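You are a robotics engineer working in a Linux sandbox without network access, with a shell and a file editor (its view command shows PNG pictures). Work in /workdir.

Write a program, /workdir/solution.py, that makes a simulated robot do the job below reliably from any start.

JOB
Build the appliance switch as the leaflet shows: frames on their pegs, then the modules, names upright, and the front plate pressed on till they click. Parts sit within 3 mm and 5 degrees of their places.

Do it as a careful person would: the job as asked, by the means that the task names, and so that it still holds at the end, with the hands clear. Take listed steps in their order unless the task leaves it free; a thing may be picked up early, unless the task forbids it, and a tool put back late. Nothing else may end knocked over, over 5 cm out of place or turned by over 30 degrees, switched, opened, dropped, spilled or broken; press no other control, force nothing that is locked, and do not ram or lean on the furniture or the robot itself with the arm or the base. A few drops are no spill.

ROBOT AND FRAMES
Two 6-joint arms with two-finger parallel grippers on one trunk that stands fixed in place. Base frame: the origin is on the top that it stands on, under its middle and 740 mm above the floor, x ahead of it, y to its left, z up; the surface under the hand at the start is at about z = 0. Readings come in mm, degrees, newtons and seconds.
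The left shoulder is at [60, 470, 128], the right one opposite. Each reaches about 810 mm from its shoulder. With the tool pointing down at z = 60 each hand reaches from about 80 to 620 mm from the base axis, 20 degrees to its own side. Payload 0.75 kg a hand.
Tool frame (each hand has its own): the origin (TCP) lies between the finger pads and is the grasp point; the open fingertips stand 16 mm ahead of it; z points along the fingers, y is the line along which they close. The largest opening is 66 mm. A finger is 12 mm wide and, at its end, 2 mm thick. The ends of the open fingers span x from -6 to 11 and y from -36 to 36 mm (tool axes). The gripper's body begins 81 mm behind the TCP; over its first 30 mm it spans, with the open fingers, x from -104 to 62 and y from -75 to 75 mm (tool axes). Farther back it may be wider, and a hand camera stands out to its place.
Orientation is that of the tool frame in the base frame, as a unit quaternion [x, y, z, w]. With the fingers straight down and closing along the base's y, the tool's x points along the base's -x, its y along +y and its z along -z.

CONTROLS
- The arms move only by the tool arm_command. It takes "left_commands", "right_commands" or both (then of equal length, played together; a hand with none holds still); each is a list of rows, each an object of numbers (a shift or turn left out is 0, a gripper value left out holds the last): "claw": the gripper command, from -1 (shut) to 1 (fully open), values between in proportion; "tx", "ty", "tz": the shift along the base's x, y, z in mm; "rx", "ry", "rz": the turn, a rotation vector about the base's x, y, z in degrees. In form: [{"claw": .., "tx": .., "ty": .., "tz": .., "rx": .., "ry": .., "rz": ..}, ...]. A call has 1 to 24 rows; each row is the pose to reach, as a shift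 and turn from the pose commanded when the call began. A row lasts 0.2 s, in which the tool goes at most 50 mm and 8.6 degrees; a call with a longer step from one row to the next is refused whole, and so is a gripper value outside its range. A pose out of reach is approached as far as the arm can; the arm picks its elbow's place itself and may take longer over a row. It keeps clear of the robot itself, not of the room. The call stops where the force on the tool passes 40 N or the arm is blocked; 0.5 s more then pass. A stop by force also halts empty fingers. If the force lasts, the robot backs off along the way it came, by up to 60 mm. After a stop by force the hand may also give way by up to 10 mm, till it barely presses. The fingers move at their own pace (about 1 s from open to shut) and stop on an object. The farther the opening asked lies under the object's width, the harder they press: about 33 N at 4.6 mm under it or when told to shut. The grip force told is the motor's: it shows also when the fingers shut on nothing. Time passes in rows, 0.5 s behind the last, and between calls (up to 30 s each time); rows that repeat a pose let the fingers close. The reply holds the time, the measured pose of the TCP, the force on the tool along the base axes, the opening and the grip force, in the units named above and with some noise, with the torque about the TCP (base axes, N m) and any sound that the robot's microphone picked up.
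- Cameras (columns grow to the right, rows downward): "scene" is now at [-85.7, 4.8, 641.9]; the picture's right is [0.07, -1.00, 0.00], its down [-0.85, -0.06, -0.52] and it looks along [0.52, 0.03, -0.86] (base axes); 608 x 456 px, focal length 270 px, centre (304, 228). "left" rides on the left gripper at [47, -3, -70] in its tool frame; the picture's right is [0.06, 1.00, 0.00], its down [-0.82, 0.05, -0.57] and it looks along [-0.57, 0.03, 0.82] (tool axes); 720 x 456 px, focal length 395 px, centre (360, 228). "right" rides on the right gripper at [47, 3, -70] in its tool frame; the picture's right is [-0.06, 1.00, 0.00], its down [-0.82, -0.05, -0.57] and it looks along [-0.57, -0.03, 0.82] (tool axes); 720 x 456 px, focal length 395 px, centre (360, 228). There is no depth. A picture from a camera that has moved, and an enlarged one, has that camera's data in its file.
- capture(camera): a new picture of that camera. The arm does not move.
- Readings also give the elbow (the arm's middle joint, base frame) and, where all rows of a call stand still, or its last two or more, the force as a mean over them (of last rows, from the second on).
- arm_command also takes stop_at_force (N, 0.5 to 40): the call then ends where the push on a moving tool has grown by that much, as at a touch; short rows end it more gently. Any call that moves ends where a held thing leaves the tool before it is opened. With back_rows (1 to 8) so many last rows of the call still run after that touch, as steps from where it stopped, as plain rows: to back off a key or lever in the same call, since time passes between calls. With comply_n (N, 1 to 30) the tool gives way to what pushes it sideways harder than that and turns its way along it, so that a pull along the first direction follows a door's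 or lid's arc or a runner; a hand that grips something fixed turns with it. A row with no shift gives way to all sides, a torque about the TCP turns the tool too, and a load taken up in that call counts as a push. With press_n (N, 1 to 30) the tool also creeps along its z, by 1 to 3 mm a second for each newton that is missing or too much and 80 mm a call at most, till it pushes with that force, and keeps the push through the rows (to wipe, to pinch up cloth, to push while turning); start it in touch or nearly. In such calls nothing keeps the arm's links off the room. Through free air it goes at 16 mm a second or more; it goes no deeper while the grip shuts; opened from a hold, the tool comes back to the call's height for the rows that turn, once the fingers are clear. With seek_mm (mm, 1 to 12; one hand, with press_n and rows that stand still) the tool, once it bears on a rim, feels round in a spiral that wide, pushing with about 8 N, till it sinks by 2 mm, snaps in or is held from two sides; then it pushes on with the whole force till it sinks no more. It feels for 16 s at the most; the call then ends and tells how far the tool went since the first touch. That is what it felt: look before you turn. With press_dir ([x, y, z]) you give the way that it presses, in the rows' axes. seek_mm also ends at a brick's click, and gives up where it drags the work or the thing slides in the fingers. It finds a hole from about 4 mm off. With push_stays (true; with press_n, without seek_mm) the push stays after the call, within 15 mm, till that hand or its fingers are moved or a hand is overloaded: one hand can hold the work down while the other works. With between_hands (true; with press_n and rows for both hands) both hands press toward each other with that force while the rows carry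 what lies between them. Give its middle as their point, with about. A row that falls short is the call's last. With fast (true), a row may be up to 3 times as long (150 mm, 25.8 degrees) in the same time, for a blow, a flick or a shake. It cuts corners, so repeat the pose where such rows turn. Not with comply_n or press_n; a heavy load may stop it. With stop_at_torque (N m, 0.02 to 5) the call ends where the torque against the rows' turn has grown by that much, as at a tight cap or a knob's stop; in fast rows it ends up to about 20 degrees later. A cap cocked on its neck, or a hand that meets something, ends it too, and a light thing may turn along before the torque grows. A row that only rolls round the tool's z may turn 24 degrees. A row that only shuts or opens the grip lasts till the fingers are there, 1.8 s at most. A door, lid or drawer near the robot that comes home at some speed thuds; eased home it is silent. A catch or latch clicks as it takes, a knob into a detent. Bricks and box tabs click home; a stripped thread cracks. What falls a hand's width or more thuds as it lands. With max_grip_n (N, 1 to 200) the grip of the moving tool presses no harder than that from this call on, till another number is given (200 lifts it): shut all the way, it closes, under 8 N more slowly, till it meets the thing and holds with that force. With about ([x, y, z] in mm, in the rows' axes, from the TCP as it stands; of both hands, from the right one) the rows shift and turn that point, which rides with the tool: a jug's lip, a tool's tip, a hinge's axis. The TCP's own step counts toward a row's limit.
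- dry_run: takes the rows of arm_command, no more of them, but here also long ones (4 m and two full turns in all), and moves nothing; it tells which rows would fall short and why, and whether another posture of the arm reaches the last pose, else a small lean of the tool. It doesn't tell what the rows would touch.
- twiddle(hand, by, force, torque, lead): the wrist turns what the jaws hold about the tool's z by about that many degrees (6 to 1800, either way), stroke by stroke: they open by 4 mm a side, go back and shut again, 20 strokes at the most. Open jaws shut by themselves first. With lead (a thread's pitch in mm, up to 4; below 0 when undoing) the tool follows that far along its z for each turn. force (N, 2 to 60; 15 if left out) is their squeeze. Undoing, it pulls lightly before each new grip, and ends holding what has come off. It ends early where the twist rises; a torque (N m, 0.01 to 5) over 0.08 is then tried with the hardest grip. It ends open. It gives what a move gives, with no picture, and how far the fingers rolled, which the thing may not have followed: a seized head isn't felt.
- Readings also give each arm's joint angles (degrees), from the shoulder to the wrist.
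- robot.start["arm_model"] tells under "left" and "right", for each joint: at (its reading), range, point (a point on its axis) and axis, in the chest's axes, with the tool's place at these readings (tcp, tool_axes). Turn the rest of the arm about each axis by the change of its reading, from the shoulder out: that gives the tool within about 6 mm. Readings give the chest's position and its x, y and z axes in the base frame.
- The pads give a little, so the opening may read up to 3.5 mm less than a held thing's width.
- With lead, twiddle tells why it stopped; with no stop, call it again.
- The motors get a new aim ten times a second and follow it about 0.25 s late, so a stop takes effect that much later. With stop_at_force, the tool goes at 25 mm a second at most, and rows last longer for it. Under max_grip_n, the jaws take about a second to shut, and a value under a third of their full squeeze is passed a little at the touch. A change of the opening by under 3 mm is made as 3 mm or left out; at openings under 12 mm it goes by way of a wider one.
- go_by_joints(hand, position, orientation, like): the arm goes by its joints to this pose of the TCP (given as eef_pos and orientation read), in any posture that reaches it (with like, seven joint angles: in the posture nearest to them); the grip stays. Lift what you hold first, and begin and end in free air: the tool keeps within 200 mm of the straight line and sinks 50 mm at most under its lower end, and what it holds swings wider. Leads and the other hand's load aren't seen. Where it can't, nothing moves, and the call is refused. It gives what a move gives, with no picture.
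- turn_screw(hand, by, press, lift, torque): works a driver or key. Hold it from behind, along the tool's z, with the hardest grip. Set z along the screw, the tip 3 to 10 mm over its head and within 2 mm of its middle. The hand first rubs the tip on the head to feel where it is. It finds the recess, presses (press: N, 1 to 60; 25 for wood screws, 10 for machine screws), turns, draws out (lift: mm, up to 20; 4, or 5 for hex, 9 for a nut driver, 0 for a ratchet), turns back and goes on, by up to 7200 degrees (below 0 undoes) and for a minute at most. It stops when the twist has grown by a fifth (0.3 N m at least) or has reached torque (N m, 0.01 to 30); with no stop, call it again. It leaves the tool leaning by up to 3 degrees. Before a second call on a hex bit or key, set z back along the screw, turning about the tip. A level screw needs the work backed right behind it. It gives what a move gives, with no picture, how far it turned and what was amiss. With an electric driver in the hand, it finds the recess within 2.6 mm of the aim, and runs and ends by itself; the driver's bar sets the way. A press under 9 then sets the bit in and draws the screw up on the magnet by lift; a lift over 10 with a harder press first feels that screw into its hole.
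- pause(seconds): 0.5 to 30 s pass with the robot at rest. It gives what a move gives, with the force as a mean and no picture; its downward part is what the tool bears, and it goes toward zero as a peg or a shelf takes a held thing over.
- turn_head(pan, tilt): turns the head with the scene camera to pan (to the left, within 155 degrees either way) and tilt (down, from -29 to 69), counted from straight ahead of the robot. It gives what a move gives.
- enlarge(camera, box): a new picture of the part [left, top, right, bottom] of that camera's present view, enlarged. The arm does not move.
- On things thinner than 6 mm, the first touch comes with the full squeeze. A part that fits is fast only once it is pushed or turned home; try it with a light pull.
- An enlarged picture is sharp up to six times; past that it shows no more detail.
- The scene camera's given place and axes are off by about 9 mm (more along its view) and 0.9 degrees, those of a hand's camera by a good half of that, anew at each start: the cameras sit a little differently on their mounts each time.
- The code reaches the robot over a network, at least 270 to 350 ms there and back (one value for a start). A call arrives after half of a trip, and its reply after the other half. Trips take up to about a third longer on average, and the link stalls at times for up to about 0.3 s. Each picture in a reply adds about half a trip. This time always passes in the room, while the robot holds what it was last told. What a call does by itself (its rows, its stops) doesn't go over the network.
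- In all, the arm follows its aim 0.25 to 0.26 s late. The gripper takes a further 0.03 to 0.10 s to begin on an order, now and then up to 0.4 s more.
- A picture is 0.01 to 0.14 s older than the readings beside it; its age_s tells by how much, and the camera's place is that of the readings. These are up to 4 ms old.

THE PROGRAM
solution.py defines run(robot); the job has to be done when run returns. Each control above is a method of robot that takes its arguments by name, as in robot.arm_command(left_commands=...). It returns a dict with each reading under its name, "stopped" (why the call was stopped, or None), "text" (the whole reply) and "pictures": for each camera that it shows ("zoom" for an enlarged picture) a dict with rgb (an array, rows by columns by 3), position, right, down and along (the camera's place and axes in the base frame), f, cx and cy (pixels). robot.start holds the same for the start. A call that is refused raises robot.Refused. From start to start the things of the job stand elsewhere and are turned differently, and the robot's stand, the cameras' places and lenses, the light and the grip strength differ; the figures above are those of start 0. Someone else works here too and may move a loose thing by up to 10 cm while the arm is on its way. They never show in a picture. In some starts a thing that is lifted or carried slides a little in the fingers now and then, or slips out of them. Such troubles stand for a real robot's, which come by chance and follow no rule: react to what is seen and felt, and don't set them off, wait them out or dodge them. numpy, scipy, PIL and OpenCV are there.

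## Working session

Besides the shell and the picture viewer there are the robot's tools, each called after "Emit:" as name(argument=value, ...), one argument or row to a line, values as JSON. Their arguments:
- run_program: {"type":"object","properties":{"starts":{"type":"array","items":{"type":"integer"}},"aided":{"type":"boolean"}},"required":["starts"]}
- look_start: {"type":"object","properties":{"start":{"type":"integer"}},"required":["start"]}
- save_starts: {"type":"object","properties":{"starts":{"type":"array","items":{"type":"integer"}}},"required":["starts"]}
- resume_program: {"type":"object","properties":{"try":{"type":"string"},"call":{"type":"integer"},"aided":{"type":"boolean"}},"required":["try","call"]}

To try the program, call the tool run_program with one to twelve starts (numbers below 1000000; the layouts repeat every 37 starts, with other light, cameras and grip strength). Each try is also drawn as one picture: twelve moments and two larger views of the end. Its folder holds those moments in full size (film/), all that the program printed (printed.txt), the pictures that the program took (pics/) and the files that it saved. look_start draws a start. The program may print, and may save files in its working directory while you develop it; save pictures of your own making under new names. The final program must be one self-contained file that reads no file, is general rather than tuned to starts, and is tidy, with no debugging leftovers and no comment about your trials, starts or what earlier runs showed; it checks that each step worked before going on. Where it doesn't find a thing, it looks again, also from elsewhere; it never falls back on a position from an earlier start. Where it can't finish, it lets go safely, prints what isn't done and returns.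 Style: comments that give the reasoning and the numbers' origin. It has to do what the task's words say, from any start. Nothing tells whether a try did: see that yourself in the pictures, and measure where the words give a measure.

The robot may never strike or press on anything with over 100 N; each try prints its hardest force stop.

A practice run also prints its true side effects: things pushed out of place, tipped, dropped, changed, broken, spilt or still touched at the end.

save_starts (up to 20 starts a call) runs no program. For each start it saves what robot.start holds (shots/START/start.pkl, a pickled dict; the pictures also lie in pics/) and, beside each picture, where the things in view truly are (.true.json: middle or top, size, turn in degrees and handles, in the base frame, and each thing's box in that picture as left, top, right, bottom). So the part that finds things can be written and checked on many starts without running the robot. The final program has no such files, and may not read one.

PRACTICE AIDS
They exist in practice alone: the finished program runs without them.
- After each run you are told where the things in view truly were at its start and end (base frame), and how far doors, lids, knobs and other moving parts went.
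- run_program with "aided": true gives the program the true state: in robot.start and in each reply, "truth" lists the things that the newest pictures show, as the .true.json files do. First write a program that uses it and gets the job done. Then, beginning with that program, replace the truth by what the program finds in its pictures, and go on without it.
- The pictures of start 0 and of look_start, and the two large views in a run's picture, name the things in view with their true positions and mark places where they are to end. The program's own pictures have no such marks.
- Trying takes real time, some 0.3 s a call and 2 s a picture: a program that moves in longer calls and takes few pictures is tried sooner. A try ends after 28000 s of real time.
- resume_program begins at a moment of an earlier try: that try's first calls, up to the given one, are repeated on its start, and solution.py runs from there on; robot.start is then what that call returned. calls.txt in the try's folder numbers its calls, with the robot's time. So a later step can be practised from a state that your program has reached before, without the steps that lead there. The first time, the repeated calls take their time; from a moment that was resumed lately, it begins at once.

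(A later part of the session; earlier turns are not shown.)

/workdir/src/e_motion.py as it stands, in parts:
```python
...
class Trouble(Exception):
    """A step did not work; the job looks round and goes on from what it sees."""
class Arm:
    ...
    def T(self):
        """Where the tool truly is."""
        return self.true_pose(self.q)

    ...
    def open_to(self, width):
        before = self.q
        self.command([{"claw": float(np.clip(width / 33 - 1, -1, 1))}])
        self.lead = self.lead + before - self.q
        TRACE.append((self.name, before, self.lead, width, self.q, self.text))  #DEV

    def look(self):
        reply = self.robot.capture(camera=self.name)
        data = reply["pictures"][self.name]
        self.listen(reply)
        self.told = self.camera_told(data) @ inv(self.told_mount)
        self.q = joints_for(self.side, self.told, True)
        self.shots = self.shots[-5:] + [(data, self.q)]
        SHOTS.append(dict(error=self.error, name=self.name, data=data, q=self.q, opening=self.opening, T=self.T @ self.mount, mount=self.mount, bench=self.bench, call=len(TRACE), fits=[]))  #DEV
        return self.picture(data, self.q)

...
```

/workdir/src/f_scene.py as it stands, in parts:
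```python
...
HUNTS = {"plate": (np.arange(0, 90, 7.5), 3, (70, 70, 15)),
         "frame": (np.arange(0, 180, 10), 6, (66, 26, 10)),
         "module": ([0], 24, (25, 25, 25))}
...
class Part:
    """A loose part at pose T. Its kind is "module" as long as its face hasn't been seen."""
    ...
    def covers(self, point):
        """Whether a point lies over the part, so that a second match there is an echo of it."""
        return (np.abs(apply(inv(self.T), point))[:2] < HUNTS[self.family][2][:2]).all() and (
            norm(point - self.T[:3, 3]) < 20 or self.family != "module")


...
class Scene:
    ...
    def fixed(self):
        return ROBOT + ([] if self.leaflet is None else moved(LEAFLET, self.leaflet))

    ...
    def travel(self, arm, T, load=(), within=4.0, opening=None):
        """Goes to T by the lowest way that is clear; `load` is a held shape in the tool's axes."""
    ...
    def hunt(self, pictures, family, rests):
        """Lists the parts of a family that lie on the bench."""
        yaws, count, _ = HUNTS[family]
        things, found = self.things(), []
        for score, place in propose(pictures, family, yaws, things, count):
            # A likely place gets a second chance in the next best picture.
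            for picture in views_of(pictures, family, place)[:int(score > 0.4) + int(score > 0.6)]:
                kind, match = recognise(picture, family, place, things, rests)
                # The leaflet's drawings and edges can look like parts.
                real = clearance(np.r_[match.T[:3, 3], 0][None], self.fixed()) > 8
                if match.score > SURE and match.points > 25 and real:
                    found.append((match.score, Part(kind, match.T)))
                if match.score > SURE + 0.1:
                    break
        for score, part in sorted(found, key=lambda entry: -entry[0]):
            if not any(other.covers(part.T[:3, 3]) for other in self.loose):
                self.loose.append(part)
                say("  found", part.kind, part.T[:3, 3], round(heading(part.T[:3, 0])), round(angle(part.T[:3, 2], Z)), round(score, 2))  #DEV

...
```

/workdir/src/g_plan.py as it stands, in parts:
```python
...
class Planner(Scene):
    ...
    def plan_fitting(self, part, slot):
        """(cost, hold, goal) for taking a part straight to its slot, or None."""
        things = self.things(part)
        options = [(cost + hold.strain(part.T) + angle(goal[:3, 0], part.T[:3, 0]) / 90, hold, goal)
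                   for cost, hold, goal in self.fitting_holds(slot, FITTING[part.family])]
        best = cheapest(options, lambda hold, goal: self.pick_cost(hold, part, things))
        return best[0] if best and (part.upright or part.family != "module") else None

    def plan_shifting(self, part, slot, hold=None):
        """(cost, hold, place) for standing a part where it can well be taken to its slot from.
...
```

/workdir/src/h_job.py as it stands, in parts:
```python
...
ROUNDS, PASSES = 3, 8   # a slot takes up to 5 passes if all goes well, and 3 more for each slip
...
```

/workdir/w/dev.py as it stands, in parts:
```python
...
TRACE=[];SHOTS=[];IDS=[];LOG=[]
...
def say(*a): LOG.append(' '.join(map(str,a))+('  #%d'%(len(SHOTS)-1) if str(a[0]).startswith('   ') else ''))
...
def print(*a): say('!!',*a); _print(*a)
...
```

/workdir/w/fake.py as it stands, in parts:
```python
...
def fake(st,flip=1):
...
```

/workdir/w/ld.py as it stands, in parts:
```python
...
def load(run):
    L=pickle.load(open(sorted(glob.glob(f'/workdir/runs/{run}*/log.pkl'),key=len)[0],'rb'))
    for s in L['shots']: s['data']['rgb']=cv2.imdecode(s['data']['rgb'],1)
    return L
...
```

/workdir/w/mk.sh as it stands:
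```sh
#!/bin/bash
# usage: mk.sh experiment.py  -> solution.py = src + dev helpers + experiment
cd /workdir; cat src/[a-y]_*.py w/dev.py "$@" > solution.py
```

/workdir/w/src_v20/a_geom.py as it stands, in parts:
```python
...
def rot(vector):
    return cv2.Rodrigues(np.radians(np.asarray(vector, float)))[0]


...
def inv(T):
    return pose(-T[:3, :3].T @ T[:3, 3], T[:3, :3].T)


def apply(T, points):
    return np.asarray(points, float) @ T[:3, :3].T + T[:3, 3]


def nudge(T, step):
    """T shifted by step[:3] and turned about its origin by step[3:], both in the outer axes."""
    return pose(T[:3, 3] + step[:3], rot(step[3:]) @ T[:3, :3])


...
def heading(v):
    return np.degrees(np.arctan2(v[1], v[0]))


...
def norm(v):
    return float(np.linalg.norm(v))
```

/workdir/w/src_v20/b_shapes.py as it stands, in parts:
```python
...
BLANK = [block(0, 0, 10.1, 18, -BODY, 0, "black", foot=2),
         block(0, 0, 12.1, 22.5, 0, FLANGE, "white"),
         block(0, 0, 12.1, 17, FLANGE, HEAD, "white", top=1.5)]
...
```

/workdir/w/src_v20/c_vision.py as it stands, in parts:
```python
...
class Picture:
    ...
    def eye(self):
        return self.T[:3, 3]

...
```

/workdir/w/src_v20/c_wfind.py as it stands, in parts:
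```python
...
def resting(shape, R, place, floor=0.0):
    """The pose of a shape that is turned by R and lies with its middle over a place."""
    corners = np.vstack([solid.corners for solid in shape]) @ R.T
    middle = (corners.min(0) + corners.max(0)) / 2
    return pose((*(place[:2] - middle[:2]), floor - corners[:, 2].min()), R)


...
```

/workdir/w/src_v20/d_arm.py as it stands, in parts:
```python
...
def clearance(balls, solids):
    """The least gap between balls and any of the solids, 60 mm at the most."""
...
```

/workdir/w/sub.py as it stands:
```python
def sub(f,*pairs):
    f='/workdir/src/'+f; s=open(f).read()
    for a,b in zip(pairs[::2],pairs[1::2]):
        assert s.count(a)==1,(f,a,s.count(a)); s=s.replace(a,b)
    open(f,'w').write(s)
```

```bash
cd /workdir; python3 - <<'EOF'
exec(open('/workdir/w/sub.py').read())
sub('f_scene.py',
'''        return (np.abs(apply(inv(self.T), point))[:2] < HUNTS[self.family][2][:2]).all() and (
            norm(point - self.T[:3, 3]) < 20 or self.family != "module")
''','''        if self.family == "module":
            return distance(point, self.solids) < 8
        return (np.abs(apply(inv(self.T), point))[:2] < HUNTS[self.family][2][:2]).all()
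''',
'''                real = clearance(np.r_[match.T[:3, 3], 0][None], self.fixed()) > 8
''','''                real = distance(match.T[:3, 3], self.fixed()) > 8
''')
s=open('src/d_arm.py').read()
s+='''

def distance(point, solids):
    return clearance(np.r_[point, 0][None], solids)
'''
open('src/d_arm.py','w').write(s)
EOF
grep -n "distance" src/*.py | grep -v "distanceTransform" | head -20
cat > w/t43.py <<'EOF'
exec(open('/workdir/w/fake.py').read())
from multiprocessing import Pool
def one(a):
    r,az,yaw,lying=a
    S=fake(25); S.loose=[]
    for s in S.slots[:2]: s.filled=s.home=True
    c=np.array([60+r*np.cos(np.radians(az)),-470+r*np.sin(np.radians(az)),0])
    p=Part('red',resting(BLANK,rot(Z*yaw)@(rot(Y*84.3) if lying else np.eye(3)),c)); S.loose=[p]
    d=S.plan_fitting(p,S.slots[2]); sh=None if d and d[0]<5 else S.plan_shifting(p,S.slots[2])
    return '%s'%(('D%.0f'%d[0] if d and(not sh or d[0]<sh[0]+3) else 's%.0f'%sh[0] if sh else '--'))
for lying in (0,1):
  for r in (140,155,170,190):
    for az in (25,70):
        with Pool(4) as P: print(lying,r,az,P.map(one,[(r,az,y,lying) for y in range(0,360,30)]))
EOF
nproc; time python3 w/t43.py
```

```text
src/d_arm.py:104:def distance(point, solids):
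src/e_motion.py:201:    def view(self, target, distance, R, up=10.0):
src/e_motion.py:204:        return pose(target - R @ apply(self.mount, distance * ray), R)
src/f_scene.py:58:            return distance(point, self.solids) < 8
src/f_scene.py:154:    def look_at(self, arm, target, distance, R, up=10.0):
src/f_scene.py:155:        self.travel(self.use(arm), arm.view(target, distance, R, up), within=6, opening=66)
src/f_scene.py:176:            for distance, yaw, lean in ((230, 10, -5), (200, 70, -15), (220, 130, -12),
src/f_scene.py:179:                if arm.strain(arm.view(centre[:3, 3], distance, R)) == np.inf:
src/f_scene.py:181:                picture = self.look_at(arm, centre[:3, 3], distance, R)
src/f_scene.py:241:                real = distance(match.T[:3, 3], self.fixed()) > 8
2
0 140 25 ['D2', 'D2', 'D6', 's4', 's3', 's7', 's3', 's1', 's7', 's4', 's3', 's7']
0 140 70 ['s4', 'D10', 'D2', 'D3', 's10', 's4', 's4', 's11', 's1', 's2', 's10', 's4']
0 155 25 ['D1', 'D1', 'D2', 's3', 's3', 's4', 's1', 'D2', 's2', 's3', 's3', 'D4']
0 155 70 ['s3', 'D3', 'D2', 'D2', 'D4', 's3', 's3', 's2', 'D2', 'D4', 's4', 's3']
0 170 25 ['D1', 'D1', 'D2', 'D3', 's3', 's2', 'D1', 'D1', 'D2', 's3', 'D3', 'D1']
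0 170 70 ['D3', 'D1', 'D2', 'D2', 'D2', 'D4', 's3', 'D5', 'D1', 'D0', 's2', 's3']
0 190 25 ['D1', 'D1', 'D2', 'D2', 'D2', 'D1', 'D1', 'D1', 'D0', 'D0', 'D0', 'D1']
0 190 70 ['D1', 'D1', 'D2', 'D2', 'D2', 'D1', 'D1', 'D1', 'D0', 'D0', 'D0', 'D1']
1 140 25 ['s6', 's6', 's6', 's12', '--', 's24', 's19', 's15', 's20', 's29', '--', 's10']
1 140 70 ['s20', 's9', 's6', 's6', 's9', '--', '--', 's20', 's15', 's18', 's23', '--']
1 155 25 ['s6', 's6', 's5', 's6', '--', 's20', 's15', 's14', 's16', 's22', '--', 's6']
1 155 70 ['s10', 's5', 's6', 's6', 's5', 's15', 's24', 's17', 's14', 's15', 's20', '--']
1 170 25 ['s6', 's6', 's5', 's6', 's33', 's16', 's14', 's14', 's14', 's18', 's12', 's6']
1 170 70 ['s6', 's5', 's5', 's5', 's5', 's9', 's20', 's15', 's14', 's14', 's16', 's22']
1 190 25 ['s6', 's6', 's5', 's6', 's11', 's14', 's13', 's13', 's13', 's14', 's7', 's6']
1 190 70 ['s6', 's5', 's5', 's5', 's5', 's6', 's15', 's13', 's13', 's13', 's13', 's15']
real	2m45.918s
user	4m42.105s
sys	0m5.647s
```

```bash
cd /workdir; sed -i 's/^def distance(point, solids):/def room_at(point, solids):/' src/d_arm.py; sed -i 's/return distance(point, self.solids)/return room_at(point, self.solids)/; s/real = distance(match/real = room_at(match/' src/f_scene.py
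python3 - <<'EOF'
import glob,re,numpy as np
for f in sorted(glob.glob('/workdir/runs/0[12][0-9]_*/log.txt')):
    if f.split('/')[3][:3] in('010','011','012','013','014','020'): continue
    slot='';n=0;out=[];prev=''
    for l in open(f):
        m=re.match(r'(\S.*?) : (\w+)',l)
        if m: slot=m[1];n=0
        m=re.match(r'   held ([\d.]+) \[(.*)\]',l)
        if m:
            n+=1; v=np.array(m[2].split(),float)
            if n>1 and (np.abs(v[:3]).max()>2 or np.abs(v[3:]).max()>4): out.append('%s#%d %s %s'%(slot,n,m[1],v))
        if 'left the tool' in l: out.append('%s#%d OUT'%(slot,n))
    if out: print(f.split('/')[3],out)
EOF
```

```text
015_start1 ['black switch#2 0.73 [ 8.3 -0.8  6.3  0.3 12.8 -0. ]', 'blue switch#2 0.8 [ 1.9  0.5 -0.5  0.1  5.9  0.2]', 'front plate#0 OUT', 'front plate#0 OUT', 'front plate#1 OUT']
015_start2 ['fuse 4#2 0.82 [ 2.  -0.6 -2.7  0.6  0.3  0.4]']
015_start35 ['blue switch#2 0.85 [-0.3  0.   3.8 -0.  -1.9  0.1]', 'fuse 2#2 0.9 [ 2.5 -1.  -3.2  0.3  0.9  0.2]', 'fuse 3#2 0.87 [ 2.9 -0.8 -2.7  1.1  5.6  0.8]']
018_start40 ['red switch#2 0.7 [ 3.2 -1.2 -4.   0.8  3.7  0.6]', 'red switch#3 0.84 [-2.8  0.8  3.7  0.7 -9.8  0.1]', 'blue switch#2 0.65 [-2.   0.7  0.8 -1.  -6.6 -0.8]']
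018_start42 ['far frame#3 0.62 [ 0.1  0.   2.9 -0.3  0.1  0. ]']
018_start43 ['green switch#2 0.74 [-0.   0.   3.9 -0.1 -0.6  0.1]', 'fuse 2#2 0.83 [-0.  -0.   5.3 -0.2 -1.  -0.2]', 'fuse 4#2 0.77 [-0.1 -0.   5.2  0.1 -0.  -0.1]']
018_start45 ['blue switch#2 0.83 [-0.2 -0.4  0.2  0.  -7.6 -0.1]']
018_start46 ['red switch#2 0.63 [ 1.8 -0.8 -2.3  0.1  0.6  0.1]']
018_start47 ['fuse 4#2 0.79 [ 2.9  0.8 -2.9 -0.7  2.3 -0.4]']
019_start48 ['far frame#1 OUT', 'far frame#1 OUT', 'black switch#2 0.68 [ 2.1 -0.2 -2.6 -0.8  1.  -0.4]', 'black switch#2 0.6 [ 2.2 -0.3 -1.1 -0.3  5.4 -0.4]', 'blue switch#2 0.77 [-0.1 -0.   4.   0.2  1.4  0.2]', 'fuse 4#2 0.69 [ 0.4  0.1  5.  -0.2  2.9 -0.1]', 'front plate#2 0.67 [-0.1  0.   3.8 -0.2 -0.3 -0.2]']
019_start50 ['red switch#2 0.9 [ 1.5  0.5 -2.3  0.1  0.6 -0. ]', 'red switch#2 0.92 [-1.7  0.   3.1 -0.4 -2.   0.4]']
019_start51 ['red switch#2 0.87 [-1.7  0.   4.9  0.4 -1.8 -0. ]', 'blue switch#2 0.78 [ 0.1  0.   2.5 -0.4 -2.2 -0.1]', 'fuse 4#2 0.67 [-0.   0.   3.9 -0.2 -0.8 -0. ]']
019_start52 ['front plate#3 0.59 [-2.7  0.   0.   0.  -0.   0. ]']
019_start53 ['near frame#3 0.71 [-1.   0.   3.7 -0.1 -0.7 -0.1]', 'black switch#2 0.72 [ 0.8 -0.   0.9 -0.   4.8  0.2]']
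019_start54 ['blue switch#2 0.78 [-0.1 -0.1  6.   0.6 -1.   0. ]', 'fuse 3#2 0.86 [ 1.7  0.5 -2.3  0.7  0.6  0.3]', 'fuse 4#2 0.78 [ 3.2 -0.7  0.  -0.6  7.5  0.3]', 'front plate#2 0.75 [-0.3  0.   2.5 -0.2 -0.1 -0.1]']
019_start55 ['green switch#3 0.68 [ 0.  -0.1  2.4  0.1 -0.1  0.1]', 'fuse 3#2 0.65 [-0.1 -0.   5.3  0.1  1.6 -0.2]', 'fuse 4#2 0.79 [-0.2  0.7  5.6 -0.3  7.3 -0.4]']
019_start56 ['fuse 4#2 0.79 [-0.3 -3.4  6.  -0.2  7.3 -0. ]']
019_start57 ['near frame#2 0.64 [-0.4  0.1  4.8  0.6  0.1  0. ]', 'fuse 4#2 0.74 [ 1.6  0.8 -2.1 -0.4  0.5 -0.2]', 'fuse 4#2 0.72 [-0.   0.   2.6 -0.1  0.1 -0.1]', 'front plate#1 OUT']
019_start58 ['near frame#2 0.58 [ 0.3 -0.2  4.1  0.4  0.7 -0.4]', 'blue switch#2 0.68 [ -0.4   0.3  -2.2  -0.2 -14.3  -0.2]']
021_start59 ['fuse 4#2 0.71 [-0.3  1.2  7.1  0.4  9.6  0.1]', 'red switch#2 0.68 [ 0.8  0.2  1.1 -0.7  5.7 -0.3]']
021_start61 ['blue switch#2 0.75 [2.3 0.5 2.5 0.6 3.9 0.2]', 'blue switch#2 0.82 [-0.1 -0.1  3.2  0.6 -0.3  0.1]', 'green switch#2 0.81 [-0.9 -0.1  3.7  0.6 -0.9  0.1]']
021_start63 ['fuse 4#2 0.91 [ 1.7  0.8 -2.5 -0.4  0.5 -0.3]']
021_start64 ['near frame#2 0.6 [ 0.1 -0.1  2.2  0.   0.1 -0. ]']
021_start66 ['far frame#4 0.73 [-0.4  0.   2.5 -0.4 -0.2  0.1]', 'black switch#2 0.84 [ 2.2 -0.5 -2.   0.4  3.2  0.2]', 'fuse 1#2 0.83 [-0.5 -0.1  2.2  0.3 -1.1 -0.1]', 'front plate#2 0.67 [ 0.   0.   6.4  0.  -0.2 -0.2]']
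021_start68 ['red switch#2 0.67 [ 0.8 -0.   0.6  0.1  4.1  0.1]', 'black switch#3 0.55 [ 0.4 -0.1  0.2  0.1  4.7  0.1]']
021_start69 ['green switch#2 0.62 [ 1.2  0.1  1.1 -0.   8.3 -0.1]']
021_start70 ['black switch#2 0.84 [-0.5 -0.7  5.3  0.4  5.2  0.5]']
021_start73 ['black switch#2 0.6 [ 0.9  0.3  1.4 -0.9  5.8 -0.4]', 'fuse 2#2 0.67 [-0.  -0.   2.6  0.2  0.1 -0. ]']
```

```bash
cd /workdir; python3 - <<'EOF'
exec(open('/workdir/w/sub.py').read())
sub('e_motion.py','''call=len(TRACE), fits=[]))''','''call=len(TRACE), fits=[], truth=reply.get("truth")))''')
EOF
cat > w/x_dropmod.py <<'EOF'
STOP="plate"; DONE=set(); ROUNDS,PASSES=1,6
def sabotage(job,slot,goal):
    if slot.name in DONE or slot.name not in("red switch","blue switch","fuse 1","fuse 3"): return
    DONE.add(slot.name); arm=job.hold.arm; rng=np.random.default_rng(int(abs(job.box[0,3])*1e4)+len(DONE))
    T=nudge(goal,np.r_[rng.uniform(-30,20),rng.uniform(-70,5),rng.uniform(28,50),0,0,rng.uniform(-15,15)])
    job.travel(arm,T@inv(job.held),job.load); arm.open_to(66); say("DROP",T[:3,3],heading(T[:3,0]),len(SHOTS)); raise Trouble("test drop")
EOF
bash w/mk.sh w/x_dropmod.py
```

```text
(no output)
```

Emit:
run_program(
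  starts=[62,63,64,66],
  aided=true,
)

```text
start 62: the program ran to its end; ended at 2097 s after 972 calls; force stops 6, the hardest at 44 N; side effects: none; picture: runs/023_start62/film.png
truly, at the start (base frame, mm): grid frame middle [134.0, 241.0, 4.0], turned -100.0 degrees; grid frame middle [261.0, 270.0, 11.0], turned -97.0 degrees; red switch module middle [327.0, -287.0, 12.0], turned 112.0 degrees; fuse module middle [234.0, -180.0, 18.0], turned -92.0 degrees; black switch module middle [350.0, -171.0, 20.0], turned -75.0 degrees; fuse module middle [122.0, -148.0, 18.0], turned -109.0 degrees; blue switch module middle [209.0, -401.0, 20.0], turned -78.0 degrees; fuse module middle [200.0, -246.0, 18.0], turned -96.0 degrees; green switch module middle [281.0, -225.0, 20.0], turned -104.0 degrees; fuse module middle [212.0, -312.0, 12.0], turned -133.0 degrees; brass front plate middle [329.0, 471.0, 8.0], turned 138.0 degrees; grid switch leaflet middle [542.0, -85.0, 133.0], turned -79.0 degrees
truly, at the end (base frame, mm): grid frame middle [270.0, -10.0, 50.0], turned -90.0 degrees; grid frame middle [209.0, -10.0, 50.0], turned -90.0 degrees; red switch module middle [287.0, 19.0, 66.0], turned -51.0 degrees; fuse module middle [209.0, 27.0, 51.0], turned -90.0 degrees; black switch module middle [338.0, -175.0, 20.0], turned 0.0 degrees; fuse module middle [209.0, 2.0, 51.0], turned -90.0 degrees; blue switch module middle [258.0, -15.0, 68.0], turned -102.0 degrees; fuse module middle [209.0, -48.0, 51.0], turned -90.0 degrees; green switch module middle [270.0, -48.0, 52.0], turned -90.0 degrees; fuse module middle [209.0, -23.0, 51.0], turned 90.0 degrees; brass front plate middle [329.0, 471.0, 8.0], turned 138.0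 degrees; insulating tape middle [590.0, -510.0, 10.0], turned -90.0 degrees
red switch: test drop
black switch: the right arm stopped: stopped in row 5 (right hand): the force on the tool passed its limit at 40 N (the readings are from after the stop); the commanded pose is now the measured one
black switch: the right arm stopped: stopped in row 9 (right hand): the force on the tool passed its limit at 40 N (the readings are from after the stop); the commanded pose is now the measured one
black switch: the right arm stopped: stopped in row 7 (right hand): the force on the tool passed its limit at 40 N (the readings are from after the stop); the commanded pose is now the measured one
black switch: the right arm stopped: stopped in row 10 (right hand): the force on the tool passed its limit at 41 N (the readings are from after the stop); the commanded pose is now the measured one
black switch: the right arm stopped: stopped in row 8 (right hand): the force on the tool passed its limit at 41 N (the readings are from after the stop); the commanded pose is now the measured one
black switch: the right arm stopped: stopped in row 9 (right hand): the force on the tool passed its limit at 44 N (the readings are from after the stop); the commanded pose is now the measured one
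blue switch: the fingers do not get round the part
blue switch: the fingers do not get round the part
blue switch: test drop
fuse 1: test drop
fuse 2: the fingers do not get round the part
fuse 2: the fingers do not get round the part
fuse 2: the fingers do not get round the part
fuse 2: the fingers do not get round the part
fuse 3: test drop
Not done: red switch, black switch, blue switch, front plate

start 63: the program ran to its end; ended at 2169 s after 1026 calls; force stops 11, the hardest at 45 N; side effects: none; picture: runs/023_start63/film.png
truly, at the start (base frame, mm): grid frame middle [145.0, 99.0, 4.0], turned -86.0 degrees; grid frame middle [293.0, 149.0, 12.0], turned -87.0 degrees; red switch module middle [377.0, -352.0, 20.0], turned -77.0 degrees; fuse module middle [235.0, -196.0, 12.0], turned 87.0 degrees; black switch module middle [344.0, -202.0, 20.0], turned -84.0 degrees; fuse module middle [153.0, -225.0, 18.0], turned -91.0 degrees; blue switch module middle [337.0, -413.0, 12.0], turned -101.0 degrees; fuse module middle [298.0, -278.0, 18.0], turned -61.0 degrees; green switch module middle [379.0, -281.0, 20.0], turned -104.0 degrees; fuse module middle [206.0, -348.0, 18.0], turned -115.0 degrees; brass front plate middle [333.0, 387.0, 8.0], turned -128.0 degrees; grid switch leaflet middle [560.0, -95.0, 133.0], turned -103.0 degrees; insulating tape middle [640.0, -560.0, 10.0], turned -90.0 degrees
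truly, at the end (base frame, mm): grid frame middle [259.0, -60.0, 50.0], turned -90.0 degrees; grid frame middle [320.0, -60.0, 50.0], turned -90.0 degrees; red switch module middle [457.0, -17.0, 12.0], turned 173.0 degrees; fuse module middle [259.0, -97.0, 51.0], turned 90.0 degrees; black switch module middle [305.0, -387.0, 12.0], turned 0.0 degrees; fuse module middle [260.0, -22.0, 51.0], turned -89.0 degrees; blue switch module middle [310.0, -46.0, 66.0], turned -4.0 degrees; fuse module middle [260.0, -54.0, 65.0], turned -91.0 degrees; green switch module middle [319.0, -98.0, 52.0], turned -90.0 degrees; fuse module middle [206.0, -348.0, 18.0], turned -115.0 degrees; brass front plate middle [333.0, 387.0, 8.0], turned -128.0 degrees; valve actuator middle [265.0, 825.0, 26.0], turned -90.0 degrees
arm stopped: stopped in row 6 (right hand): the force on the tool passed its limit at 40 N (the readings are from after the stop); the commanded pose is now the measured one
black switch: the right arm stopped: stopped in row 6 (right hand): the force on the tool passed its limit at 40 N (the readings are from after the stop); the commanded pose is now the measured one
black switch: the right arm stopped: stopped in row 10 (right hand): the force on the tool passed its limit at 40 N (the readings are from after the stop); the commanded pose is now the measured one
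black switch: the right arm does not get there
black switch: the right arm stopped: stopped in row 9 (right hand): the force on the tool passed its limit at 40 N (the readings are from after the stop); the commanded pose is now the measured one
black switch: the right arm stopped: stopped in row 7 (right hand): the force on the tool passed its limit at 40 N (the readings are from after the stop); the commanded pose is now the measured one
blue switch: test drop
green switch: the right arm stopped: stopped in row 6 (right hand): the force on the tool passed its limit at 41 N (the readings are from after the stop); the commanded pose is now the measured one
fuse 1: the right arm stopped: stopped in row 3 (right hand): the force on the tool passed its limit at 40 N (the readings are from after the stop); the commanded pose is now the measured one
fuse 2: the fingers do not get round the part
fuse 2: the fingers shut to 0 mm, not 34
fuse 2: the fingers shut to 0 mm, not 34
fuse 2: the fingers shut to 0 mm, not 34
fuse 2: the fingers shut to 0 mm, not 34
fuse 3: test drop
fuse 3: the right arm stopped: stopped in row 8 (right hand): the force on the tool passed its limit at 44 N (the readings are from after the stop); the commanded pose is now the measured one
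fuse 3: the right arm stopped: stopped in row 8 (right hand): the force on the tool passed its limit at 45 N (the readings are from after the stop); the commanded pose is now the measured one
fuse 3: the right arm stopped: stopped in row 6 (right hand): the force on the tool passed its limit at 42 N (the readings are from after the stop); the commanded pose is now the measured one
fuse 3: the right arm stopped: stopped in row 8 (right hand): the force on the tool passed its limit at 40 N (the readings are from after the stop); the commanded pose is now the measured one
Not done: red switch, black switch, blue switch, fuse 2, fuse 3, front plate

start 64: the program ran to its end; ended at 1912 s after 873 calls; force stops 4, the hardest at 44 N; side effects: none; picture: runs/023_start64/film.png
truly, at the start (base frame, mm): grid frame middle [150.0, 96.0, 4.0], turned -109.0 degrees; grid frame middle [314.0, 147.0, 12.0], turned -90.0 degrees; red switch module middle [337.0, -354.0, 20.0], turned -75.0 degrees; fuse module middle [188.0, -233.0, 18.0], turned -100.0 degrees; black switch module middle [339.0, -219.0, 20.0], turned -123.0 degrees; fuse module middle [255.0, -246.0, 12.0], turned 105.0 degrees; blue switch module middle [448.0, -393.0, 12.0], turned -85.0 degrees; fuse module middle [164.0, -346.0, 18.0], turned -108.0 degrees; green switch module middle [373.0, -275.0, 20.0], turned -87.0 degrees; fuse module middle [240.0, -360.0, 12.0], turned -11.0 degrees; brass front plate middle [253.0, 348.0, 8.0], turned 62.0 degrees; grid switch leaflet middle [543.0, -111.0, 133.0], turned -87.0 degrees; insulating tape middle [640.0, -560.0, 10.0], turned -90.0 degrees
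truly, at the end (base frame, mm): grid frame middle [260.0, -60.0, 50.0], turned -90.0 degrees; grid frame middle [320.0, -60.0, 50.0], turned -90.0 degrees; red switch module middle [325.0, -78.0, 66.0], turned -89.0 degrees; fuse module middle [262.0, 1.0, 66.0], turned -76.0 degrees; black switch module middle [321.0, -47.0, 53.0], turned -91.0 degrees; fuse module middle [261.0, -97.0, 51.0], turned 90.0 degrees; blue switch module middle [432.0, -220.0, 21.0], turned 53.0 degrees; fuse module middle [190.0, -369.0, 12.0], turned 30.0 degrees; green switch module middle [129.0, -245.0, 20.0], turned 1.0 degrees; fuse module middle [260.0, -47.0, 51.0], turned 90.0 degrees; brass front plate middle [253.0, 348.0, 8.0], turned 62.0 degrees
red switch: test drop
blue switch: test drop
green switch: the right arm stopped: stopped in row 6 (right hand): the force on the tool passed its limit at 41 N (the readings are from after the stop); the commanded pose is now the measured one
green switch: the right arm stopped: stopped in row 4 (right hand): the force on the tool passed its limit at 44 N (the readings are from after the stop); the commanded pose is now the measured one
green switch: the fingers shut to 18 mm, not 34
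fuse 1: test drop
fuse 1: the right arm stopped: stopped in row 9 (right hand): the force on the tool passed its limit at 40 N (the readings are from after the stop); the commanded pose is now the measured one
fuse 1: the fuse is no longer where it was
fuse 1: the right arm stopped: stopped in row 7 (right hand): the force on the tool passed its limit at 40 N (the readings are from after the stop); the commanded pose is now the measured one
fuse 3: test drop
Not done: red switch, blue switch, green switch, fuse 1, fuse 3, front plate

start 66: the program ran to its end; ended at 2493 s after 1167 calls; force stops 18, the hardest at 43 N; side effects: none; picture: runs/023_start66/film.png
truly, at the start (base frame, mm): grid frame middle [151.0, 262.0, 4.0], turned -91.0 degrees; grid frame middle [345.0, 265.0, 12.0], turned -90.0 degrees; red switch module middle [332.0, -230.0, 20.0], turned -79.0 degrees; fuse module middle [251.0, -101.0, 18.0], turned -75.0 degrees; black switch module middle [348.0, -110.0, 12.0], turned 21.0 degrees; fuse module middle [175.0, -99.0, 18.0], turned -100.0 degrees; blue switch module middle [449.0, -317.0, 20.0], turned -76.0 degrees; fuse module middle [227.0, -199.0, 18.0], turned -68.0 degrees; green switch module middle [354.0, -179.0, 20.0], turned -88.0 degrees; fuse module middle [298.0, -341.0, 18.0], turned -118.0 degrees; brass front plate middle [301.0, 455.0, 8.0], turned 118.0 degrees; grid switch leaflet middle [518.0, -41.0, 133.0], turned -93.0 degrees
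truly, at the end (base frame, mm): grid frame middle [261.0, 40.0, 50.0], turned -90.0 degrees; grid frame middle [320.0, 40.0, 50.0], turned -90.0 degrees; red switch module middle [408.0, 62.0, 15.0], turned -13.0 degrees; fuse module middle [232.0, 192.0, 12.0], turned -86.0 degrees; black switch module middle [320.0, 52.0, 52.0], turned -90.0 degrees; fuse module middle [260.0, 97.0, 66.0], turned -81.0 degrees; blue switch module middle [320.0, 9.0, 64.0], turned -90.0 degrees; fuse module middle [264.0, 57.0, 66.0], turned 79.0 degrees; green switch module middle [347.0, -170.0, 20.0], turned 62.0 degrees; fuse module middle [261.0, 3.0, 51.0], turned -90.0 degrees; brass front plate middle [301.0, 455.0, 8.0], turned 118.0 degrees
eadings are from after the stop); the commanded pose is now the measured one
fuse 1: test drop
fuse 1: the left arm stopped: stopped in row 6 (left hand): the force on the tool passed its limit at 40 N (the readings are from after the stop); the commanded pose is now the measured one
fuse 1: the right arm stopped: stopped in row 6 (right hand): the force on the tool passed its limit at 41 N (the readings are from after the stop); the commanded pose is now the measured one
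fuse 2: the right arm stopped: stopped in row 6 (right hand): the force on the tool passed its limit at 43 N (the readings are from after the stop); the commanded pose is now the measured one
fuse 2: the right arm stopped: stopped in row 5 (right hand): the force on the tool passed its limit at 40 N (the readings are from after the stop); the commanded pose is now the measured one
fuse 2: the right arm stopped: stopped in row 4 (right hand): the force on the tool passed its limit at 40 N (the readings are from after the stop); the commanded pose is now the measured one
fuse 2: the right arm stopped: stopped in row 4 (right hand): the force on the tool passed its limit at 41 N (the readings are from after the stop); the commanded pose is now the measured one
fuse 2: the right arm stopped: stopped in row 4 (right hand): the force on the tool passed its limit at 40 N (the readings are from after the stop); the commanded pose is now the measured one
fuse 2: the right arm stopped: stopped in row 5 (right hand): the force on the tool passed its limit at 40 N (the readings are from after the stop); the commanded pose is now the measured one
fuse 3: test drop
fuse 3: the right arm stopped: stopped in row 6 (right hand): the force on the tool passed its limit at 40 N (the readings are from after the stop); the commanded pose is now the measured one
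fuse 3: the right arm stopped: stopped in row 7 (right hand): the force on the tool passed its limit at 40 N (the readings are from after the stop); the commanded pose is now the measured one
fuse 3: the right arm stopped: stopped in row 7 (right hand): the force on the tool passed its limit at 40 N (the readings are from after the stop); the commanded pose is now the measured one
fuse 3: the right arm stopped: stopped in row 4 (right hand): the force on the tool passed its limit at 40 N (the readings are from after the stop); the commanded pose is now the measured one
Not done: red switch, blue switch, green switch, fuse 1, fuse 2, fuse 3, front plate
```

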